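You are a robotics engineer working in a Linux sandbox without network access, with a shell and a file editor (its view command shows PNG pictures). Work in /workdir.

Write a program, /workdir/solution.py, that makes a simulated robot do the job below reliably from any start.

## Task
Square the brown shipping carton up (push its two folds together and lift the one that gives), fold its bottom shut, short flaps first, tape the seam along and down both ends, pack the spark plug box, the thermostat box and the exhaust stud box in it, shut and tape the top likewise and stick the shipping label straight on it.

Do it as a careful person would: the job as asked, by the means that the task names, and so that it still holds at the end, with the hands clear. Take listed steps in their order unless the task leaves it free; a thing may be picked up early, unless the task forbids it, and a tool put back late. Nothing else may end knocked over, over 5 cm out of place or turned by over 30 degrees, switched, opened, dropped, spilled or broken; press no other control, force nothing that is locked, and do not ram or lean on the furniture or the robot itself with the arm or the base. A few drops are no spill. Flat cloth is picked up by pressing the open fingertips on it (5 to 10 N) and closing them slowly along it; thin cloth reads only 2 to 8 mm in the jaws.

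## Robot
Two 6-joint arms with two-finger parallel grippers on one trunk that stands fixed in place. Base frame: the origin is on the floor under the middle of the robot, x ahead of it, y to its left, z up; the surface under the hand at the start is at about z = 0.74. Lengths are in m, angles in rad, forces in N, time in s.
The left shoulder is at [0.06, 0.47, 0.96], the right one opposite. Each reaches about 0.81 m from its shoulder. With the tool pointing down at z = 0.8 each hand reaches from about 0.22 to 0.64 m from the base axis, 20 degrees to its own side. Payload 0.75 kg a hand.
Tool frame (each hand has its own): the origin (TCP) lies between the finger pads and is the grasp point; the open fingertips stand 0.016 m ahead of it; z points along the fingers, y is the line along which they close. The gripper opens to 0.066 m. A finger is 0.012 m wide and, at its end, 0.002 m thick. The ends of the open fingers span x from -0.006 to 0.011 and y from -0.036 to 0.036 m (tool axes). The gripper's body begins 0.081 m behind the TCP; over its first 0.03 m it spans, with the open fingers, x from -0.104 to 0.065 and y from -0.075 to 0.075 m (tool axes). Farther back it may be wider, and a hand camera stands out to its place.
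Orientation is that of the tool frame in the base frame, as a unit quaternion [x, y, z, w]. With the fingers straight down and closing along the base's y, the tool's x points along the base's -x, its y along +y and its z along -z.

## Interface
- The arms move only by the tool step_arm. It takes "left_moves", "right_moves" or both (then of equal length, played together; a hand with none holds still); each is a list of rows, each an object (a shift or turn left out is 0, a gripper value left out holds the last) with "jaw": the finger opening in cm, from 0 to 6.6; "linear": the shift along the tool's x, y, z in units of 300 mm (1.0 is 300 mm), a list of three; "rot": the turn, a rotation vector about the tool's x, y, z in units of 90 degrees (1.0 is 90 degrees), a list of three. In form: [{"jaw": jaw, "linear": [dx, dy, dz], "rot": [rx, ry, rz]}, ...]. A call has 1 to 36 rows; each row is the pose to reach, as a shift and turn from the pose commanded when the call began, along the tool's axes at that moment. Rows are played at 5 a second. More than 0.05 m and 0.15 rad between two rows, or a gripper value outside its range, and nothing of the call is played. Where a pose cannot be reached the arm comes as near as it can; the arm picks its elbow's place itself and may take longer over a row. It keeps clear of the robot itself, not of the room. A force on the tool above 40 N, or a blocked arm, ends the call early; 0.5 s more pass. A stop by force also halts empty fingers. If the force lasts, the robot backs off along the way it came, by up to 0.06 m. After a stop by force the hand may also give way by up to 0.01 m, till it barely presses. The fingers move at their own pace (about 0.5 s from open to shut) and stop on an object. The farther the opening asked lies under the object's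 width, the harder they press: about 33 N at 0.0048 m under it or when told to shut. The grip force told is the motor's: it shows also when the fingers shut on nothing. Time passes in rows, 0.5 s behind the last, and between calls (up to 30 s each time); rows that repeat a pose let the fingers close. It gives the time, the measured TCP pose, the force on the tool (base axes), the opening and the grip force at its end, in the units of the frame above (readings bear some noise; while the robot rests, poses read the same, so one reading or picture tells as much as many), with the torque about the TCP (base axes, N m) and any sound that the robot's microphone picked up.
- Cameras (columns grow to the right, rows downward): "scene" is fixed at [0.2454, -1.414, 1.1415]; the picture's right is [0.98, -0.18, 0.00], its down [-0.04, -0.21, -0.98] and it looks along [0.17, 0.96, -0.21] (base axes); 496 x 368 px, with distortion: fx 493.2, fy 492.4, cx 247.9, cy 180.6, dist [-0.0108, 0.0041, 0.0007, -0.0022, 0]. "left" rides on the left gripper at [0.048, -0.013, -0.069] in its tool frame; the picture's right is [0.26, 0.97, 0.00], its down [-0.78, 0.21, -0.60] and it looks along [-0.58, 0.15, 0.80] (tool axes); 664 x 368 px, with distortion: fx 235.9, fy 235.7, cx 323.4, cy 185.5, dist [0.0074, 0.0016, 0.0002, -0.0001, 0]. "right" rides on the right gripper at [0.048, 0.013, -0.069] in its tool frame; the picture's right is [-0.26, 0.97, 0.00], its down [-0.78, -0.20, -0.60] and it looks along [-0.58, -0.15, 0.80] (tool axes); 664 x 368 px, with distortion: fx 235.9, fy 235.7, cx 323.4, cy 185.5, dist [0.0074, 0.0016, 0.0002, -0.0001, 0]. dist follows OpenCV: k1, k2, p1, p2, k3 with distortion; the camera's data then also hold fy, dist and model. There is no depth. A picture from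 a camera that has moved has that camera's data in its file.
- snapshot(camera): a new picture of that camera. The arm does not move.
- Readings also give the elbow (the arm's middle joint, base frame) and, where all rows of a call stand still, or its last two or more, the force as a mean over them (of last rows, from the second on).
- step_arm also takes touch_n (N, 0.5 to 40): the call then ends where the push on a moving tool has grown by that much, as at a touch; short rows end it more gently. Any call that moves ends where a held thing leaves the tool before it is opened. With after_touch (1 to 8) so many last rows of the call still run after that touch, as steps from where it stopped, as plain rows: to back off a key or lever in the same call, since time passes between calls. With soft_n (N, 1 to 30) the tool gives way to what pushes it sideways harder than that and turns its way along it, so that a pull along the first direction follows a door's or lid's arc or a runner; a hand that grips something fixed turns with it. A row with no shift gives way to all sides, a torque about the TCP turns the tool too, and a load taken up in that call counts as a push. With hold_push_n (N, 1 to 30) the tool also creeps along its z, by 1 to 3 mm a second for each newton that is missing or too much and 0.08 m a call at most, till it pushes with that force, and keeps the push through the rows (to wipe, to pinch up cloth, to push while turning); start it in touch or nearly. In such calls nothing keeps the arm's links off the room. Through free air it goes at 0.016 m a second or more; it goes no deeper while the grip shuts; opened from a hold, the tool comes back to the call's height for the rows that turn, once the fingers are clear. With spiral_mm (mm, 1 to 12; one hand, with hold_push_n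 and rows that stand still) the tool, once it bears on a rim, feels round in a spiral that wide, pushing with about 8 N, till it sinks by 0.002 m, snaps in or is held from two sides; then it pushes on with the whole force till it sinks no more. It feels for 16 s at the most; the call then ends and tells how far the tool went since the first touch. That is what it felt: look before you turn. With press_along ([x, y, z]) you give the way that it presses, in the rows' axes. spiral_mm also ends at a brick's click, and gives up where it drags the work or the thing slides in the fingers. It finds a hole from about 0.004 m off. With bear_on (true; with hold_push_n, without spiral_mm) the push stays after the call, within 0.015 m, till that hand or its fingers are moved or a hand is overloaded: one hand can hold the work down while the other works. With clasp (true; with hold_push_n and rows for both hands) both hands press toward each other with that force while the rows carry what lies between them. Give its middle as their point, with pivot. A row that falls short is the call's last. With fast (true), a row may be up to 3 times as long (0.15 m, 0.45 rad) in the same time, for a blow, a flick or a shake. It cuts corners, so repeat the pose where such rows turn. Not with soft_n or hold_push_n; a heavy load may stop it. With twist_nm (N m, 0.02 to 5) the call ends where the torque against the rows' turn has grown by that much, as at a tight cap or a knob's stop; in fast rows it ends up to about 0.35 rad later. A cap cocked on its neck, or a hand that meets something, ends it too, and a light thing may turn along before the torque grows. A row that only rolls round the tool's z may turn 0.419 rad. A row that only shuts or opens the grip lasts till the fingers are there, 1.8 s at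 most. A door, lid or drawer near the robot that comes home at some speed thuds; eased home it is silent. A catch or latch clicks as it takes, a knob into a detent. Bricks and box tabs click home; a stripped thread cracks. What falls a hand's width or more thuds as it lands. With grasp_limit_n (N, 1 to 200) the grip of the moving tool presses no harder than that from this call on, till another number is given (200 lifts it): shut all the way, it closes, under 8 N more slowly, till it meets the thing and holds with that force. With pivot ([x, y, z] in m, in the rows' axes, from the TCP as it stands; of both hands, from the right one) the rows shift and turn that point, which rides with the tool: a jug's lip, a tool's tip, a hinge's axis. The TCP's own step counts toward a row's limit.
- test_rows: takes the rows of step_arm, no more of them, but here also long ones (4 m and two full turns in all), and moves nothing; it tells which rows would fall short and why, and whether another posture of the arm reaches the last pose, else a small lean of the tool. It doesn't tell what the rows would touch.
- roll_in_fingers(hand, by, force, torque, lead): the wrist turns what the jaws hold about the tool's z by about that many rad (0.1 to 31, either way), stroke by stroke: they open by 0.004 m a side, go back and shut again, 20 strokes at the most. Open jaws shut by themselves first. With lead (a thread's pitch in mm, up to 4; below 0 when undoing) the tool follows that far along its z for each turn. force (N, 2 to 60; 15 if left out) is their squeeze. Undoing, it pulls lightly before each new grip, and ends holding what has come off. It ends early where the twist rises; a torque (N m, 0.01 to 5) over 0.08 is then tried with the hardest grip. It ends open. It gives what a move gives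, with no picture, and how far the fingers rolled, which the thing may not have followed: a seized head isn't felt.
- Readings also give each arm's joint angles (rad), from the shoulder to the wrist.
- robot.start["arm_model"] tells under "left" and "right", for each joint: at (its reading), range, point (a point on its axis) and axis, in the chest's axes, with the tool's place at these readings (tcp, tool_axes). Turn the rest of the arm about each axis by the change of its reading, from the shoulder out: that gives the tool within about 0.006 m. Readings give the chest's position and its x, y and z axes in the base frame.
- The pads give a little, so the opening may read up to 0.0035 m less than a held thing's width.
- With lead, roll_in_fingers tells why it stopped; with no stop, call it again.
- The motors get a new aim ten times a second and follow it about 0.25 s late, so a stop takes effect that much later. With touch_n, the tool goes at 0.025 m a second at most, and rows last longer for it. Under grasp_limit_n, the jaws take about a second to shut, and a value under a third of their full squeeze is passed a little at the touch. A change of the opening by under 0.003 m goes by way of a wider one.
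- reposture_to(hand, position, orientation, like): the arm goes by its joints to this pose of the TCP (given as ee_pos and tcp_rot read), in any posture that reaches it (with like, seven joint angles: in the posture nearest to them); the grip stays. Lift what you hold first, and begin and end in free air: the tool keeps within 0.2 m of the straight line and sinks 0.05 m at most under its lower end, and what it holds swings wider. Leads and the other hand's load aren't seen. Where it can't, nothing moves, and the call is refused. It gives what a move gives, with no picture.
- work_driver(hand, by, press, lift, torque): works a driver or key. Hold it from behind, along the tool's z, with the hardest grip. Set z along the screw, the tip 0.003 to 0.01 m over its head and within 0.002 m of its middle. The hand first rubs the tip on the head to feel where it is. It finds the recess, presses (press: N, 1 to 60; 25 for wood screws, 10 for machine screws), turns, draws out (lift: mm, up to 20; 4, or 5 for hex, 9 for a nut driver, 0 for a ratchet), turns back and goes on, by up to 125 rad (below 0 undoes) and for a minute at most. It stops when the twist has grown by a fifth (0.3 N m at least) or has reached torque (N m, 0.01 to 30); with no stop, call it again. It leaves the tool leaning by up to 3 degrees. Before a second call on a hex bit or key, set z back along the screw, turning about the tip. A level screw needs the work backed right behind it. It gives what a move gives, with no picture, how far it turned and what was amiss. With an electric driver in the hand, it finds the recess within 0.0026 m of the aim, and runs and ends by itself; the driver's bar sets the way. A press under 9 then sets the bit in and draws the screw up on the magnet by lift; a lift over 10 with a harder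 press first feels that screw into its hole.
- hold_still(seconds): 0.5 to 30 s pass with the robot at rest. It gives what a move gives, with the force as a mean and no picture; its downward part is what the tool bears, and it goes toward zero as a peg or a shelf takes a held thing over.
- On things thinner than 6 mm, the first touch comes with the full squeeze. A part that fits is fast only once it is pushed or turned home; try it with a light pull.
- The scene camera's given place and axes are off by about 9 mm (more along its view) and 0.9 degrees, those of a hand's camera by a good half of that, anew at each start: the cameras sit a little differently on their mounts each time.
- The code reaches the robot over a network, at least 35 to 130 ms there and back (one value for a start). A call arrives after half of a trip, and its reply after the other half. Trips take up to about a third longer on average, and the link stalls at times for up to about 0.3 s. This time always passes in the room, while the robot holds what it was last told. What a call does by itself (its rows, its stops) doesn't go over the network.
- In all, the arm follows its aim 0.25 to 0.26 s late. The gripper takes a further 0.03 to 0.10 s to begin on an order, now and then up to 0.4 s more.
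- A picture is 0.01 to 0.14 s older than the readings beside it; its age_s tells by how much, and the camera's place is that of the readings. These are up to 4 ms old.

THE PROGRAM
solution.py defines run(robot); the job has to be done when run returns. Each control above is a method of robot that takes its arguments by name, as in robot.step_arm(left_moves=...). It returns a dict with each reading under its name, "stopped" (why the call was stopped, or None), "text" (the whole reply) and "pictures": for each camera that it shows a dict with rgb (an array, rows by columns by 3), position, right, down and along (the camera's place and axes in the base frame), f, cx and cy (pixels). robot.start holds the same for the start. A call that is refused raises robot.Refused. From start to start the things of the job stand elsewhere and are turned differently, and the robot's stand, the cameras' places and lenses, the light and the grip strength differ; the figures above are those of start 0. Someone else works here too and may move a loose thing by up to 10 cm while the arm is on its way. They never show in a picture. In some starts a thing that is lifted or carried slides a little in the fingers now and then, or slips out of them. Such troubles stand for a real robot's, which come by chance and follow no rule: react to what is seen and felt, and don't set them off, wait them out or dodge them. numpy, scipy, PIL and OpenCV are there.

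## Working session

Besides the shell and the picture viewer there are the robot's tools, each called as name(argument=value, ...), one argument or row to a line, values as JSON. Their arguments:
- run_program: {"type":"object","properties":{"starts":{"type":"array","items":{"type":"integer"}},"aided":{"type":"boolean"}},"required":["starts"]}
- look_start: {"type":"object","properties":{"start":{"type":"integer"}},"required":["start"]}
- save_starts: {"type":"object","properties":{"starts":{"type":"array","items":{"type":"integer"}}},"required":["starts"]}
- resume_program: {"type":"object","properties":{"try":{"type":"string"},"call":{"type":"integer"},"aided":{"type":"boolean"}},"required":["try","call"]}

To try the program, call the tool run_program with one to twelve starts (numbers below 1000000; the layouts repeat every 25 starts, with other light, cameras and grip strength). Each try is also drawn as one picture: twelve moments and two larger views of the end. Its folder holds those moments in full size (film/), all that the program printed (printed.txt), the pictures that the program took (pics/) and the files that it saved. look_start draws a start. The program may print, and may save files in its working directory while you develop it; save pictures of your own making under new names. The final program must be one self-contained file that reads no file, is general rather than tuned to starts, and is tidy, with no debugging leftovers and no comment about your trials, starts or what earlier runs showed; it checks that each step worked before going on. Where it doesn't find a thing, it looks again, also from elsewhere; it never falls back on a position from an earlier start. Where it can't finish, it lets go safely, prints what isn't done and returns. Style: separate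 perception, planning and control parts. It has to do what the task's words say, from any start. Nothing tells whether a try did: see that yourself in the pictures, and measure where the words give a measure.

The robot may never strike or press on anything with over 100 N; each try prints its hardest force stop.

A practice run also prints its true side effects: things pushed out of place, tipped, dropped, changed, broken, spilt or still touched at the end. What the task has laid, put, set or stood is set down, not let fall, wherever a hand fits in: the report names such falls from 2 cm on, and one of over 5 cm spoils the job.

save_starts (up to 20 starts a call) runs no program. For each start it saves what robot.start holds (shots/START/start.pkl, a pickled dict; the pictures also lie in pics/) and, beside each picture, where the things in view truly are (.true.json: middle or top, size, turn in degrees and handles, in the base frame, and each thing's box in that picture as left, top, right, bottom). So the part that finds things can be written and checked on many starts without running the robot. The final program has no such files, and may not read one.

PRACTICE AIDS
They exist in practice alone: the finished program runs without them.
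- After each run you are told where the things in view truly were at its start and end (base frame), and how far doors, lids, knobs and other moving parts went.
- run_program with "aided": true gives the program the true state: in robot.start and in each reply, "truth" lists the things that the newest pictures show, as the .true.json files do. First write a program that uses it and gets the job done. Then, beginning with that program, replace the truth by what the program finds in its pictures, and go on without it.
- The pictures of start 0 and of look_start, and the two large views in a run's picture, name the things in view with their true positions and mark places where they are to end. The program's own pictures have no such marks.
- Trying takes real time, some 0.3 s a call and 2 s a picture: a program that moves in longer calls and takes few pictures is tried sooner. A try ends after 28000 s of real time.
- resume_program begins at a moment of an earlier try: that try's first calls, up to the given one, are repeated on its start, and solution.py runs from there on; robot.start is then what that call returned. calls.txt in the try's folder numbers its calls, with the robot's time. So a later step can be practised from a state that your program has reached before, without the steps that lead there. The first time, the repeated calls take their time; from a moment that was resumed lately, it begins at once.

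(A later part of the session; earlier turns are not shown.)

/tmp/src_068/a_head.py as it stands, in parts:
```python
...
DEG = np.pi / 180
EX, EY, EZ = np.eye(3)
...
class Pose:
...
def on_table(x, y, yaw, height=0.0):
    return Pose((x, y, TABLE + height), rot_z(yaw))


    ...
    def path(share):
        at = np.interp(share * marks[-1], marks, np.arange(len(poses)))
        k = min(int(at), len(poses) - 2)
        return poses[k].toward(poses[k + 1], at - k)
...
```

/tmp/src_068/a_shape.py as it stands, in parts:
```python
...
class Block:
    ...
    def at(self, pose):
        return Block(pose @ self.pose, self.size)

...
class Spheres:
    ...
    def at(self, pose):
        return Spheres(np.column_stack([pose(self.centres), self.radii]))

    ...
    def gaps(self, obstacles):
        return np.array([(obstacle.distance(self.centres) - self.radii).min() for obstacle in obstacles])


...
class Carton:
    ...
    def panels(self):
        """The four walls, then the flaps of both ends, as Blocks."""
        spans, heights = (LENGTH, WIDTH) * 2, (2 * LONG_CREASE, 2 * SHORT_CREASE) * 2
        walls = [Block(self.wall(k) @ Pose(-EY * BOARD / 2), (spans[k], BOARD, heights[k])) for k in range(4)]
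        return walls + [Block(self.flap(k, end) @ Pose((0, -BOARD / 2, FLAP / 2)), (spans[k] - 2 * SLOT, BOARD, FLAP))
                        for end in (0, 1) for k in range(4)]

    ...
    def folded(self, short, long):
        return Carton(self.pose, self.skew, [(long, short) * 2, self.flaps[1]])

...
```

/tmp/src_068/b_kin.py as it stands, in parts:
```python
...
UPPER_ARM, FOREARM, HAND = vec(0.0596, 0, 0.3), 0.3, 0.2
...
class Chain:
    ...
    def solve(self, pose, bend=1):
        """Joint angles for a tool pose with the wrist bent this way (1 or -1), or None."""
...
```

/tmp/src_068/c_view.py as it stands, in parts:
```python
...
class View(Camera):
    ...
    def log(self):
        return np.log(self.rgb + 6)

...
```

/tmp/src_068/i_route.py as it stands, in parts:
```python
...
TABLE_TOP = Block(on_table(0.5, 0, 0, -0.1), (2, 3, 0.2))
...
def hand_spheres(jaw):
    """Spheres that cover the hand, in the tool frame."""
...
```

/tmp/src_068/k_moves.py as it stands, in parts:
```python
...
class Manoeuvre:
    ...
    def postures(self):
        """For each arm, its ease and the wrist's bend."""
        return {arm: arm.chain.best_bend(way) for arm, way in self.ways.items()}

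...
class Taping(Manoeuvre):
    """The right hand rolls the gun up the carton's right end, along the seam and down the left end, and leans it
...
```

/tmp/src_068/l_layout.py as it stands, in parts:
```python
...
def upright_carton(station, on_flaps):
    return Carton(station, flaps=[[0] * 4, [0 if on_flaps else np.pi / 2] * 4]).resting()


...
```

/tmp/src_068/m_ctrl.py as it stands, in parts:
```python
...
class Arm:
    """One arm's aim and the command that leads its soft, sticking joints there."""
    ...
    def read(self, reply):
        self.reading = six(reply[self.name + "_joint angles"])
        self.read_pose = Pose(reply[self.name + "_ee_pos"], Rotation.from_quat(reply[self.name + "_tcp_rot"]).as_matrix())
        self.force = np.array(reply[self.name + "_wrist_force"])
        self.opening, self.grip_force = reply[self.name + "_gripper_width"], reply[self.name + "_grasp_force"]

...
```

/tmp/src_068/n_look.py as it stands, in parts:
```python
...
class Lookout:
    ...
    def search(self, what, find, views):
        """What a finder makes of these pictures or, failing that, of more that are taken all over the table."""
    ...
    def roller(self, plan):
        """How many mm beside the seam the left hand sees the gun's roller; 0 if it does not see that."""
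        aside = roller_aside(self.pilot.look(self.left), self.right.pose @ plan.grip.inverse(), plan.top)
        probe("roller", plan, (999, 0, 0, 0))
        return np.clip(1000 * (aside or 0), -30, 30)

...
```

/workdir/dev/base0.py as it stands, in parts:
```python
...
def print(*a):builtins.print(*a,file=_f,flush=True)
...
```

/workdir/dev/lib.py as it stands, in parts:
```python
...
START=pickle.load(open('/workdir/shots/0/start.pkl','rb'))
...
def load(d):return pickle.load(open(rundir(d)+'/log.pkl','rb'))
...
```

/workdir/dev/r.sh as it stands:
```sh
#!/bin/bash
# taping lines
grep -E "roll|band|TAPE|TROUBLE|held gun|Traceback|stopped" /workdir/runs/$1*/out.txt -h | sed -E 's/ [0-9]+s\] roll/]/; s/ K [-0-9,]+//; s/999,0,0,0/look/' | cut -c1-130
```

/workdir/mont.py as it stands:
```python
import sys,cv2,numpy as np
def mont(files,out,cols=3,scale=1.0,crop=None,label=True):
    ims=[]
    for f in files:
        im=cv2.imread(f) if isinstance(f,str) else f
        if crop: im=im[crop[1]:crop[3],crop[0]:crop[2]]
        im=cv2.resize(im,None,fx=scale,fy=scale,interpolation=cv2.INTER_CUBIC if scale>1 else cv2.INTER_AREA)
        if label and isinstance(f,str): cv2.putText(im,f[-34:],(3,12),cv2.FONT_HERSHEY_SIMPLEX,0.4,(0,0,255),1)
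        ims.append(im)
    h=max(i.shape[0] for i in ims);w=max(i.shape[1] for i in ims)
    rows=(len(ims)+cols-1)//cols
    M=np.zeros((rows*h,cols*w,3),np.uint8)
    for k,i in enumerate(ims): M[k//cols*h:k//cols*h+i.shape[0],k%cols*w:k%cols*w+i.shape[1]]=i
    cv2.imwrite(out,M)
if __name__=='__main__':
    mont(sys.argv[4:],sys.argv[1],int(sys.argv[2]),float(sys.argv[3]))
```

```bash
cd /workdir; export OMP_NUM_THREADS=1; cat > dev/an.py <<'E'
# anchor attempts and far-wall summaries
import re,sys,glob,pickle,os
for d in sorted(sum([glob.glob('/workdir/runs/%s*'%a) for a in sys.argv[2:]],[])):
    if not os.path.exists(d+'/gf.txt'):
        L=pickle.load(open(d+'/log.pkl','rb'));g=[e['state']['right_grasp_force'] for e in L if .021<e['state']['right_gripper_width']<.023]
        open(d+'/gf.txt','w').write('%.1f'%sorted(g)[len(g)//2] if g else '0')
    print('==',os.path.basename(d),open(d+'/gf.txt').read());prev=None;o=[]
    for l in open(d+'/out.txt'):
        m=re.match(r'\[(\d+) \d+s\] roll ([-\d,]+) (OLD)? ?K ([-\d,]+) (OLD)? ?true ([-\d,]+) read ([-\d,]+) lean ([-\d,]+) F ([-\d,]+) w([\d.]+) ?(.*)',l)
        if m:
            st=m[2].split(',')
            if sys.argv[1]=='a' and st[:3]==['112','-3','15']:o.append('[%s] tw%s T%s R%s w%s>%s y%s %s'%(m[1],st[3],prev[6],prev[7],prev[10],m[10],m[6].split(',')[1],m[11].replace('rip','r').replace('snap','S').replace(', ','') or '-'))
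            if sys.argv[1]=='f' and st[2]=='62':o.append('[%s]z%s tw%s T%s L%s w%s %s'%(m[1],st[1],st[3],m[6],m[8],m[10],m[11].replace('rip','r').replace('snap','S').replace(', ','') or '-'))
            prev=m
        elif 'TAPE' in l or 'TROUBLE' in l and o or 'CHECKPOINT 5 ' in l:
            print(' | '.join(o),'=>',l.split('s] ')[1][:34].strip());o=[]
E
python3 dev/an.py a 066_start31 066_start33 066_start34 068
```

```text
== 066_start31 31.1
[248] tw-5 T125,1,-57 R119,2,-58 w22.0>22.0 y5 rr => TAPE [0.063 0.066]
 => CHECKPOINT 5 635.1
[462] tw-5 T125,7,-55 R119,9,-54 w22.0>22.4 y10 r | [467] tw-5 T127,2,-58 R121,7,-55 w22.4>22.4 y5 Sr | [472] tw-5 T127,0,-59 R120,3,-56 w22.4>22.4 y-1 Sr => TAPE [0.072 0.072]
== 066_start33 33.0
[204] tw-5 T124,0,-56 R118,2,-56 w22.3>22.3 y3 rr => TAPE [0.066 0.063]
 => CHECKPOINT 5 480.9
[419] tw-5 T126,7,-53 R116,8,-55 w22.3>22.5 y7 r | [428] tw-5 T127,5,-56 R117,5,-56 w22.3>22.3 y10 rr => TAPE [0.072 0.072]
== 066_start34 33.0
[218] tw-5 T123,3,-58 R121,2,-57 w22.3>22.3 y9 rr => TAPE [0.066 0.063]
 => CHECKPOINT 5 504.5
[434] tw-5 T123,6,-51 R120,4,-55 w22.3>22.6 y14 rr => TAPE [0.072 0.072]
== 068_start35 33.0
[219] tw-5 T125,2,-58 R118,3,-58 w22.1>22.2 y3 rr => TAPE [0.063 0.063]
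 => CHECKPOINT 5 523.9
[447] tw-5 T125,4,-57 R119,5,-56 w22.2>22.2 y10 - | [452] tw-5 T125,0,-58 R119,4,-57 w22.3>22.3 y5 Sr | [457] tw-5 T125,1,-59 R118,5,-57 w22.4>22.6 y6 Srr => TAPE [0.072 0.072]
== 068_start36 30.1
[239] tw-5 T122,1,-56 R120,3,-55 w22.3>22.3 y4 rr => TAPE [0.063 0.042]
[332] tw-5 T123,8,-58 R120,3,-57 w22.3>22.3 y9 rr => TAPE [0.063 0.063]
 => CHECKPOINT 5 807.7
[542] tw-5 T124,4,-54 R119,7,-54 w22.6>22.6 y11 r | [549] tw-5 T125,1,-57 R116,4,-56 w22.3>22.3 y2 - | [554] tw-5 T125,2,-58 R116,6,-56 w22.3>22.3 y4 Srr => TAPE [0.072 0.045]
[643] tw-5 T123,10,-53 R118,7,-55 w22.3>22.6 y16 r | [648] tw-5 T123,23,-56 R118,5,-56 w22.3>22.6 y21 - | [653] tw-5 T123,29,-55 R117,6,-55 w22.3>22.3 y26 - => TROUBLE Failure("the tape's end do
 => TAPE [0.072 0.046]
[697] tw-5 T125,6,-56 R120,3,-57 w22.6>22.6 y14 Srr => TAPE [0.072 0.072]
== 068_start37 23.0
[229] tw-11 T125,-2,-57 R120,4,-55 w24.2>24.2 y2 - | [235] tw-12 T124,-3,-62 R116,4,-58 w24.2>24.2 y-3 - | [244] tw-17 T123,2,-64 R113,4,-57 w24.6>24.6 y1 rr => TAPE [0.06 -0 ]
[351] tw-11 T124,-3,-56 R119,1,-58 w24.4>24.4 y0 - | [360] tw-14 T124,6,-58 R112,5,-55 w24.4>24.4 y7 r | [368] tw-17 T124,8,-63 R111,5,-56 w24.6>24.6 y7 rr => TAPE [0.06 0.021]
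 => TAPE [0.063 0.021]
[475] tw-12 T125,6,-54 R115,4,-56 w24.2>24.2 y9 - | [484] tw-15 T124,10,-59 R111,5,-57 w24.2>24.4 y7 rr => TAPE [0.06 0.063]
 => CHECKPOINT 5 1088.7
[731] tw-14 T125,10,-56 R111,8,-56 w24.2>24.2 y9 SrSr => TROUBLE Blocked('the right hand ha
 => TAPE [-0 0.047]
[810] tw-12 T124,10,-60 R112,7,-54 w24.2>23.7 y17 - | [818] tw-15 T125,19,-63 R107,8,-54 w24.2>23.9 y16 - | [830] tw-17 T124,21,-65 R107,8,-54 w24.6>24.4 y18 - => TROUBLE Failure("the tape's end do
 => TAPE [-0 0.049]
[876] tw-15 T125,9,-54 R112,4,-56 w24.4>24.4 y13 rr => TAPE [0.072 0.072]
== 068_start38 33.0
[198] tw-5 T125,0,-56 R117,3,-57 w22.0>22.2 y3 rrr => TAPE [0.063 0.063]
 => CHECKPOINT 5 493.4
== 068_start39 33.0
[234] tw-5 T123,1,-57 R119,3,-56 w22.2>22.2 y4 rr => TAPE [0.066 0.063]
 => CHECKPOINT 5 545.5
[455] tw-5 T125,5,-58 R118,3,-59 w22.2>22.2 y10 Srrr => TAPE [0.072 0.072]
== 068_start40 25.9
[251] tw-9 T124,3,-58 R116,3,-57 w23.1>23.3 y5 r | [257] tw-8 T126,3,-59 R116,3,-56 w22.9>23.1 y4 - | [263] tw-9 T124,4,-62 R117,3,-57 w22.9>23.1 y5 - => TROUBLE Failure("the tape's end do
 => TAPE [-0.114 -0.114]
[327] tw-9 T124,2,-54 R120,5,-54 w23.1>23.1 y1 r | [333] tw-8 T123,7,-59 R118,3,-56 w22.9>23.1 y8 rr => TAPE [0.063 0.024]
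[462] tw-9 T124,0,-58 R119,2,-57 w23.3>23.5 y2 rr => TAPE [0.063 0.063]
 => CHECKPOINT 5 1086.2
[700] tw-9 T124,6,-57 R118,3,-58 w23.3>23.3 y6 Srrr => TAPE [0.072 0.072]
== 068_start41 32.0
[240] tw-5 T124,2,-57 R121,2,-56 w22.1>22.1 y6 rr => TAPE [0.06 0.063]
 => CHECKPOINT 5 567.8
[458] tw-5 T124,9,-56 R123,5,-58 w22.1>22.4 y5 Srrr => TAPE [0.072 0.072]
== 068_start42 33.0
[209] tw-5 T124,3,-57 R120,2,-58 w22.1>22.1 y7 rr => TAPE [0.066 0.06 ]
 => CHECKPOINT 5 519.5
[492] tw-5 T124,1,-59 R120,4,-57 w22.1>22.1 y4 Srr => TAPE [0.072 0.072]
```

```bash
cd /workdir; export OMP_NUM_THREADS=1; python3 dev/an.py f 068_start35 068_start36 068_start40 068_start41 | cut -c1-900; dev/r.sh 068_start40 | sed -n '/^\[33[3-9]/,/^\[362/p' | grep -v "look\|band" | head -32
```

```text
== 068_start35 33.0
[240]z-10 tw0 T-126,-2,-19 L56,-2 w22.0 - | [241]z-10 tw5 T-126,-6,-30 L58,-4 w22.7 r | [242]z-30 tw5 T-126,-8,-50 L57,-4 w23.0 r | [243]z-46 tw5 T-126,-7,-66 L57,-4 w23.1 - => TAPE [0.063 0.063]
 => CHECKPOINT 5 523.9
[479]z-10 tw0 T-122,-6,-1 L63,-4 w22.0 - | [482]z-22 tw0 T-127,-19,-37 L60,-8 w22.0 - | [483]z-22 tw5 T-127,-14,-31 L62,-7 w22.0 r | [484]z-39 tw5 T-127,-17,-43 L63,-9 w22.0 - | [485]z-47 tw5 T-127,-12,-51 L63,-8 w22.0 r => TAPE [0.072 0.072]
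== 068_start36 30.1
[259]z-12 tw0 T-127,-3,-19 L57,-3 w22.0 - | [260]z-12 tw5 T-126,-4,-28 L59,-4 w22.6 r | [261]z-32 tw5 T-125,-9,-49 L58,-5 w22.9 - | [262]z-46 tw5 T-127,-8,-66 L58,-5 w22.9 - | [267]z-12 tw0 T-129,-1,-29 L53,-5 w22.9 - | [268]z-12 tw5 T-126,6,-32 L57,-4 w23.2 - | [269]z-32 tw5 T-126,1,-55 L56,-4 w23.2 - | [270]z-44 tw5 T-127,-1,-68 L56,-5 w23.2 - | [275]z-12 tw0 T-129,-20,-33 L52,-5 w23.2 - | [276]z-12 tw5 T-127,-14,-28 L54,-4 w23.5 - | [277]z-32 tw5 T-127,-18,-59 L54,-5 w23.5 - | [278]z-42 tw5 T-128,-18,-68 L54,-5 w23.5 - => TAPE [0.063 0.042]
[352]z-14 tw0 T-125,7,-19 L58,-1 w22.0 - | [353]z-14 tw5 T-126,5,-23 L60,-3 w22.6 r | [354]z-34 tw5 T-127,3,-46 L59,-3 w22.9 rr | [355]z-51 tw5 T-126,3,-61 L59,-3 w22.9 - => TAPE [0.063 0.063]
 => CHECKPOINT 5 807.7
[576]z-12 tw0 T-128,-12,-22 L55,-7 w22.3 r | [577]z-12 tw5 T-127,-14,-22 L55,-8 w23.5 - | [578]z-32 tw5 T-127,-25,-53 L55,-11 w24.1 - | [579]z-41 tw5 T-129,-26,-62 L54,-12 w24.1 - | [584]z-12 tw0 T-129,-7,-31 L52,-8 w23.5 r | [585]z-12 tw5 T-129,-14,-33 L53,-12 w24.1 - | [586]z-32 tw5 T-129,-23,-56 L52,-14 w24.4 - | [587]z-38 tw5 T-130,-23,-63 L52,-14 w24.4 - | [592]z-12 tw0 T-129,-32,-34 L50,-10 w23.5 - | [593]z-12 tw5 T-129,-36,-32 L50,-12 w24.4 - | [594]z-32 tw5 T-126,-43,-60 L51,-15 w24.9 - | [595]z-36 tw5 T-128,-42,-65 L51,-15 w24.9 - => TAPE [0.072 0.045]
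 => TAPE [0.072 0.046]
[718]z-11 tw0 T-126,14,-20 L59,3 w22.0 - | [719]z-11 tw5 T-126,17,-20 L62,3 w22.3 - | [720]z-31 tw5 T-126,15,-33 L64,3 w22.3 - | [721]z-51 tw5 T-127,18,-54 L63,3 w22.3 - | [726]z-11 tw0 T-127,20,-12 L57,0 w22.0 - | [729]z-23 tw0 T-128,21,-25 L57,0 w22.0 - | [730]z-23 tw5 T-128,19,-27 L57,0 w22.6 - | [731]z-43 tw5 T-128,12,-60 L57,-3 w23.2 rSr | [732]z-48 tw5 T-127,12,-64 L58,-3 w23.5 - => TAPE [0.072 0.072]
== 068_start40 25.9
 => TAPE [-0.114 -0.114]
[353]z-12 tw0 T-126,3,-16 L58,-1 w21.8 r | [354]z-12 tw5 T-126,2,-22 L61,-2 w22.1 - | [355]z-12 tw9 T-125,1,-18 L62,-3 w22.7 - | [356]z-12 tw11 T-125,2,-11 L65,-4 w22.7 - | [357]z-12 tw13 T-118,3,3 L69,-4 w22.3 r | [358]z-32 tw17 T-100,-6,10 L75,-7 w22.1 - | [359]z-52 tw17 T-95,-22,10 L76,-12 w22.3 - | [360]z-72 tw17 T-95,-30,6 L74,-15 w23.1 - | [365]z-13 tw0 T-145,-51,0 L50,-27 w21.8 - | [368]z-25 tw0 T-146,-51,-13 L50,-27 w21.8 - | [369]z-25 tw5 T-137,-50,-12 L54,-27 w21.8 - | [370]z-25 tw10 T-126,-52,0 L58,-26 w21.8 - | [371]z-25 tw16 T-118,-53,16 L61,-26 w21.8 - | [372]z-25 tw21 T-110,-50,33 L64,-24 w21.8 - | [373]z-45 tw22 T-108,-50,18 L65,-24 w21.8 - | [374]z-65 tw22 T-105,-49,9 L66,-24 w21.8 - | [379]z-13 tw0 T-142,-70,-1 L50,-27 w21.8 - | [380]z-13 tw5 T-132,-68,2 L54,-27 w21.8 - | [381]z-13 tw10 T-123,-72,24 L56,-27 w21.8 - | [382]z-13 tw15 T-117,-71,41 L59,-26 w21.8 - | [383]z-
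[485]z-11 tw0 T-126,19,-25 L55,4 w22.7 - | [486]z-11 tw5 T-126,21,-33 L56,4 w23.1 - | [487]z-31 tw5 T-127,13,-59 L55,3 w23.7 - | [488]z-40 tw5 T-127,16,-68 L55,4 w23.7 - | [493]z-12 tw0 T-128,16,-36 L52,0 w23.5 - | [494]z-12 tw5 T-126,19,-30 L54,2 w23.5 - | [495]z-32 tw5 T-126,21,-61 L55,2 w23.7 - | [496]z-39 tw5 T-125,22,-67 L55,2 w23.7 - | [501]z-11 tw0 T-127,-1,-38 L50,1 w23.9 - | [502]z-11 tw5 T-126,4,-35 L51,2 w24.1 r | [503]z-31 tw5 T-127,6,-65 L52,2 w24.4 r => TAPE [0.063 0.063]
 => CHECKPOINT 5 1086.2
[721]z-12 tw0 T-126,-3,-26 L56,-3 w22.5 - | [722]z-12 tw5 T-126,-8,-29 L56,-5 w23.1 - | [723]z-32 tw5 T-128,-11,-52 L55,-6 w23.3 - | [724]z-45 tw5 T-128,-11,-64 L55,-6 w23.3 - | [729]z-12 tw0 T-129,-3,-36 L51,-6 w23.3 - | [730]z-12 tw5 T-128,-1,-32 L53,-5 w23.7 - | [731]z-32 tw5 T-128,-5,-57 L53,-6 w23.9 r | [732]z-40 tw5 T-129,-6,-66 L53,-7 w23.9 Sr => TAPE [0.072 0.072]
== 068_start41 32.0
[260]z-11 tw0 T-125,-3,-14 L57,-2 w22.1 r | [261]z-11 tw5 T-125,-4,-22 L59,-3 w22.4 - | [262]z-31 tw5 T-126,-7,-42 L59,-4 w22.7 r | [263]z-50 tw5 T-126,-9,-61 L59,-5 w22.7 r => TAPE [0.06 0.063]
 => CHECKPOINT 5 567.8
[478]z-11 tw0 T-127,-11,-35 L57,-3 w22.7 r | [479]z-11 tw5 T-127,-6,-28 L58,-4 w23.0 - | [480]z-31 tw5 T-125,-9,-48 L58,-4 w23.5 r | [481]z-42 tw5 T-127,-8,-58 L57,-4 w23.5 Sr => TAPE [0.072 0.072]
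[333] 112,-3,15,-8 true 122,8,-3 read 118,6,-1 lean 16,1 F 5,2,-14 w23.1 rip, rip
[334] 114,14,17,-8 true 100,10,10 read 96,8,13 lean 12,2 F 4,2,-13 w22.1 rip
[335] 102,21,18,0 true 108,7,21 read 101,3,23 lean 19,2 F 1,2,-13 w22.1 
[337] 90,16,18,0 true 97,2,13 read 92,3,16 lean 19,0 F 5,-10,-11 w22.1 
[338] 87,-2,17,0 true 98,4,8 read 92,10,10 lean 20,0 F -4,10,17 w22.1 
[340] 50,-4,16,0 true 63,2,8 read 59,6,9 lean 19,0 F 7,-10,-3 w22.1 rip
[342] 10,-4,15,0 true 23,5,8 read 19,10,9 lean 18,0 F 8,-10,-1 w22.1 rip
[347] -45,-4,13,0 true -33,2,9 read -37,8,9 lean 15,0 F 8,-9,-1 w22.1 rip, rip
[348] -104,-4,13,0 true -91,5,8 read -97,10,10 lean 15,0 F 10,-9,-2 w22.1 rip, rip
[349] -112,14,20,0 true -111,-2,13 read -114,1,14 lean 20,-1 F 13,-10,-12 w21.8 rip
[350] -128,18,48,0 true -132,6,10 read -133,11,10 lean 47,-2 F 23,-13,-10 w21.8 
[351] -135,8,55,0 true -134,7,1 read -138,11,0 lean 55,-2 F 25,-15,-10 w21.8 
[352] -127,-12,59,0 true -126,6,-21 read -129,10,-23 lean 59,-1 F 9,-4,-2 w21.8 
[353] -110,-12,62,0 true -126,3,-16 read -126,11,-13 lean 58,-1 F -19,10,-7 w21.8 rip
[354] -110,-12,62,5 true -126,2,-22 read -126,14,-20 lean 61,-2 F 17,-14,-7 w22.1 
[355] -110,-12,62,9 true -125,1,-18 read -126,15,-19 lean 62,-3 F -2,-2,-4 w22.7 
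[356] -110,-12,62,11 true -125,2,-11 read -121,14,-13 lean 65,-4 F -19,6,-4 w22.7 
[357] -110,-12,62,13 true -118,3,3 read -107,14,4 lean 69,-4 F -18,10,-1 w22.3 rip
[358] -110,-32,62,17 true -100,-6,10 read -91,14,2 lean 75,-7 F -8,4,4 w22.1 
[359] -110,-52,62,17 true -95,-22,10 read -85,13,-11 lean 76,-12 F 4,-1,4 w22.3 
[360] -110,-72,62,17 true -95,-30,6 read -88,12,-36 lean 74,-15 F -4,3,7 w23.1 
[361] -138,-36,55,0 true -173,-47,-19 read -142,20,-27 lean 45,-26 F -7,4,-10 w21.8 snap
[362] -135,18,48,0 true -171,-45,36 read -141,23,26 lean 39,-25 F -4,2,-11 w21.8 
```

```bash
cd /workdir; export OMP_NUM_THREADS=1; python3 - <<'E'
exec(open('/workdir/dev/lib.py').read())
arms=[Arm(h,START) for h in('left','right')];R=arms[1]
print((R.chain.low/DEG).round(),(R.chain.high/DEG).round())
for st in[(.36,-.17,-59),(.4,-.17,-59),(.38,-.185,-62)]:
  for fl in(True,False):
    K=upright_carton(on_table(*st[:2],st[2]*DEG),fl).folded(np.pi/2,np.pi/2);T=Taping(arms,K);b=T.postures[R][1]
    print(st,fl,b,round(T.postures[R][0]/DEG))
    for s in[(112,-57,-60),(112,-57,-30),(112,-57,0),(-110,-25,62),(-110,-25,75),(-135,-25,75),(-110,-58,75),(-110,-58,82)]:
        P=T.roller(*s);q=R.chain.solve(P,b)
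        print('   ',s,None if q is None else (q/DEG).round(),'span %.3f'%np.linalg.norm(P(-HAND*EZ)-R.chain.shoulder),'gaps',(hand_spheres(.022).at(P).gaps([TABLE_TOP,*K.panels()[:4]])*1e3).round())
E
```

```text
[-168.  -97.    9. -168.  -98. -168.] [168.  63. 171. 168. 119. 168.]
(0.36, -0.17, -59) True 1 3
    (112, -57, -60) [-16.  25. 115.  89.  70. 106.] span 0.375 gaps [130. 149. 147. 171. 363.]
    (112, -57, -30) [ -5.   0. 123.  81.  46. 104.] span 0.341 gaps [225. 124. 126. 146. 321.]
    (112, -57, 0) [ 21. -15. 127.  37.  14. 139.] span 0.321 gaps [273. 111. 115. 132. 238.]
    (-110, -25, 62) [  91.   39.   69.  -76.   85. -139.] span 0.531 gaps [216. 146. 345. 167. 146.]
    (-110, -25, 75) [  93.   50.   61.  -81.   91. -147.] span 0.550 gaps [168. 150. 361. 172. 149.]
    (-135, -25, 75) [  94.   55.   50.  -81.   93. -152.] span 0.572 gaps [168. 174. 385. 195. 172.]
    (-110, -58, 75) [  93.   53.   62.  -81.   90. -143.] span 0.548 gaps [135. 142. 356. 164. 141.]
    (-110, -58, 82) [  93.   58.   57.  -84.   92. -148.] span 0.559 gaps [109. 148. 364. 170. 147.]
(0.36, -0.17, -59) False 1 5
    (112, -57, -60) [-16.  36. 114.  93.  70.  95.] span 0.379 gaps [ 57. 149. 147. 171. 363.]
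    (112, -57, -30) [ -5.  10. 128.  95.  46.  84.] span 0.319 gaps [152. 124. 126. 146. 321.]
    (112, -57, 0) [ 21.  -7. 135. 120.  10.  54.] span 0.284 gaps [200. 111. 115. 132. 238.]
    (-110, -25, 62) [  91.   45.   72.  -77.   83. -129.] span 0.522 gaps [143. 146. 345. 167. 146.]
    (-110, -25, 75) [  93.   57.   61.  -81.   89. -139.] span 0.549 gaps [ 96. 150. 361. 172. 149.]
    (-135, -25, 75) [  94.   62.   50.  -81.   91. -144.] span 0.571 gaps [ 96. 174. 385. 195. 172.]
    (-110, -58, 75) [  93.   61.   60.  -81.   89. -136.] span 0.552 gaps [ 63. 142. 356. 164. 141.]
    (-110, -58, 82) None span 0.566 gaps [ 36. 148. 364. 170. 147.]
(0.4, -0.17, -59) True -1 3
    (112, -57, -60) [-15.  30. 105. -91. -69. -69.] span 0.414 gaps [130. 149. 147. 171. 363.]
    (112, -57, -30) [  -4.    7.  114. -101.  -46.  -73.] span 0.378 gaps [225. 124. 126. 146. 321.]
    (112, -57, 0) [  18.   -8.  120. -137.  -16.  -49.] span 0.352 gaps [273. 111. 115. 132. 238.]
    (-110, -25, 62) [ 86.  39.  68. 103. -81.  40.] span 0.532 gaps [216. 146. 345. 167. 146.]
    (-110, -25, 75) [ 88.  50.  61.  97. -87.  33.] span 0.550 gaps [168. 150. 361. 172. 149.]
    (-135, -25, 75) [ 90.  55.  50.  98. -89.  28.] span 0.571 gaps [168. 174. 385. 195. 172.]
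    (-110, -58, 75) [ 88.  53.  62.  97. -86.  37.] span 0.548 gaps [135. 142. 356. 164. 141.]
    (-110, -58, 82) [ 89.  58.  57.  94. -89.  32.] span 0.558 gaps [109. 148. 364. 170. 147.]
(0.4, -0.17, -59) False 1 2
    (112, -57, -60) [-15.  40. 104.  93.  69. 101.] span 0.417 gaps [ 57. 149. 147. 171. 363.]
    (112, -57, -30) [ -4.  16. 119.  92.  45.  89.] span 0.359 gaps [152. 124. 126. 146. 321.]
    (112, -57, 0) [ 18.  -1. 128. 108.  11.  65.] span 0.318 gaps [200. 111. 115. 132. 238.]
    (-110, -25, 62) [  86.   45.   72.  -79.   79. -130.] span 0.523 gaps [143. 146. 345. 167. 146.]
    (-110, -25, 75) [  88.   57.   61.  -83.   86. -139.] span 0.549 gaps [ 96. 150. 361. 172. 149.]
    (-135, -25, 75) [  90.   62.   51.  -82.   88. -145.] span 0.570 gaps [ 96. 174. 385. 195. 172.]
    (-110, -58, 75) [  88.   61.   60.  -83.   85. -137.] span 0.551 gaps [ 63. 142. 356. 164. 141.]
    (-110, -58, 82) None span 0.565 gaps [ 36. 148. 364. 170. 147.]
(0.38, -0.185, -62) True 1 2
    (112, -57, -60) [-19.  26. 114.  90.  69. 107.] span 0.379 gaps [130. 149. 147. 171. 363.]
    (112, -57, -30) [ -8.   1. 122.  81.  46. 105.] span 0.345 gaps [225. 124. 126. 146. 321.]
    (112, -57, 0) [ 18. -14. 126.  37.  14. 138.] span 0.325 gaps [273. 111. 115. 132. 238.]
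    (-110, -25, 62) [  87.   39.   68.  -76.   85. -139.] span 0.532 gaps [216. 146. 345. 167. 146.]
    (-110, -25, 75) [  89.   50.   60.  -81.   90. -147.] span 0.551 gaps [168. 150. 361. 172. 149.]
    (-135, -25, 75) [  90.   56.   49.  -81.   92. -152.] span 0.573 gaps [168. 174. 385. 195. 172.]
    (-110, -58, 75) [  89.   53.   61.  -81.   90. -143.] span 0.550 gaps [135. 142. 356. 164. 141.]
    (-110, -58, 82) [  90.   59.   56.  -84.   92. -148.] span 0.560 gaps [109. 148. 364. 170. 147.]
(0.38, -0.185, -62) False 1 5
    (112, -57, -60) [-19.  37. 113.  94.  70.  96.] span 0.383 gaps [ 57. 149. 147. 171. 363.]
    (112, -57, -30) [ -8.  11. 127.  95.  45.  85.] span 0.324 gaps [152. 124. 126. 146. 321.]
    (112, -57, 0) [ 18.  -6. 134. 119.  10.  55.] span 0.288 gaps [200. 111. 115. 132. 238.]
    (-110, -25, 62) [  87.   46.   72.  -77.   83. -130.] span 0.523 gaps [143. 146. 345. 167. 146.]
    (-110, -25, 75) [  89.   57.   61.  -81.   89. -139.] span 0.550 gaps [ 96. 150. 361. 172. 149.]
    (-135, -25, 75) None span 0.572 gaps [ 96. 174. 385. 195. 172.]
    (-110, -58, 75) [  89.   61.   60.  -81.   89. -136.] span 0.553 gaps [ 63. 142. 356. 164. 141.]
    (-110, -58, 82) None span 0.567 gaps [ 36. 148. 364. 170. 147.]
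```

```bash
cd /workdir; export OMP_NUM_THREADS=1; python3 - <<'E'
import re,glob,numpy as np
R=[]
for d in sorted(glob.glob('runs/066*')+glob.glob('runs/068*')):
    L=open(d+'/out.txt').read().split('\n')
    for a,b in zip(L,L[1:]):
        m=re.match(r'\[(\d+) \d+s\] band (\S+) (\S+) (\S+)',a)
        if m:
            t=re.search(r'true (\S+) read (\S+)',b);T=list(map(int,t[1].split(',')))
            R.append((d[-2:],int(m[1]),float(m[2]),1e3*float(m[3]),np.nan if m[4]=='None' else 1e3*float(m[4]),T[1],T[0]))
A=np.array([r[2:] for r in R]);ok=A[:,0]>.5;s=~np.isnan(A[:,2])
print(len(A),ok.sum(),s.sum(),'seam',np.percentile(A[s,2],[0,5,50,95,100]))
print('with seam',np.percentile((A[:,1]-A[:,2]-A[:,3])[ok&s],[0,5,25,50,75,95,100]).round(1))
print('without',np.percentile((A[:,1]-A[:,3])[ok],[0,5,25,50,75,95,100]).round(1))
for r in R:
    if abs(r[3]-np.nan_to_num(r[4])-r[5])>5 or r[2]<=.5:print(r[0],r[1],'fit',r[2],'y %.0f seam %.0f true %d x %d'%r[3:],end=' | ')
E
```

```text
157 155 122 seam [-22.1   -4.1   -1.4    1.58  22.4 ]
with seam [-27.9  -3.5  -0.5   1.2   2.4   4.4  19.7]
without [-18.9  -5.3  -2.2  -0.3   1.    3.4   4.4]
35 449 fit 0.88 y 11 seam -3 true 8 x 157 | 35 467 fit 0.79 y -1 seam -3 true -5 x 28 | 37 247 fit 0.63 y -13 seam -2 true 0 x 120 | 37 252 fit 0.62 y -9 seam -2 true 10 x 120 | 37 254 fit 0.47 y -8 seam -1 true 18 x 72 | 37 376 fit 0.71 y 2 seam nan true 7 x 84 | 37 378 fit 0.67 y 3 seam nan true 9 x 43 | 37 492 fit 0.63 y -7 seam nan true -1 x 65 | 37 494 fit 0.67 y -6 seam nan true 0 x 28 | 37 821 fit 0.58 y 12 seam nan true 21 x 172 | 37 879 fit 0.81 y 7 seam -22 true 9 x 117 | 37 884 fit 0.54 y -20 seam 22 true -15 x 68 | 37 886 fit 0.5 y -19 seam 21 true -12 x 28 | 38 201 fit 0.72 y 3 seam -5 true 1 x 100 | 40 465 fit 0.79 y 3 seam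 22 true 5 x 101 | 
```

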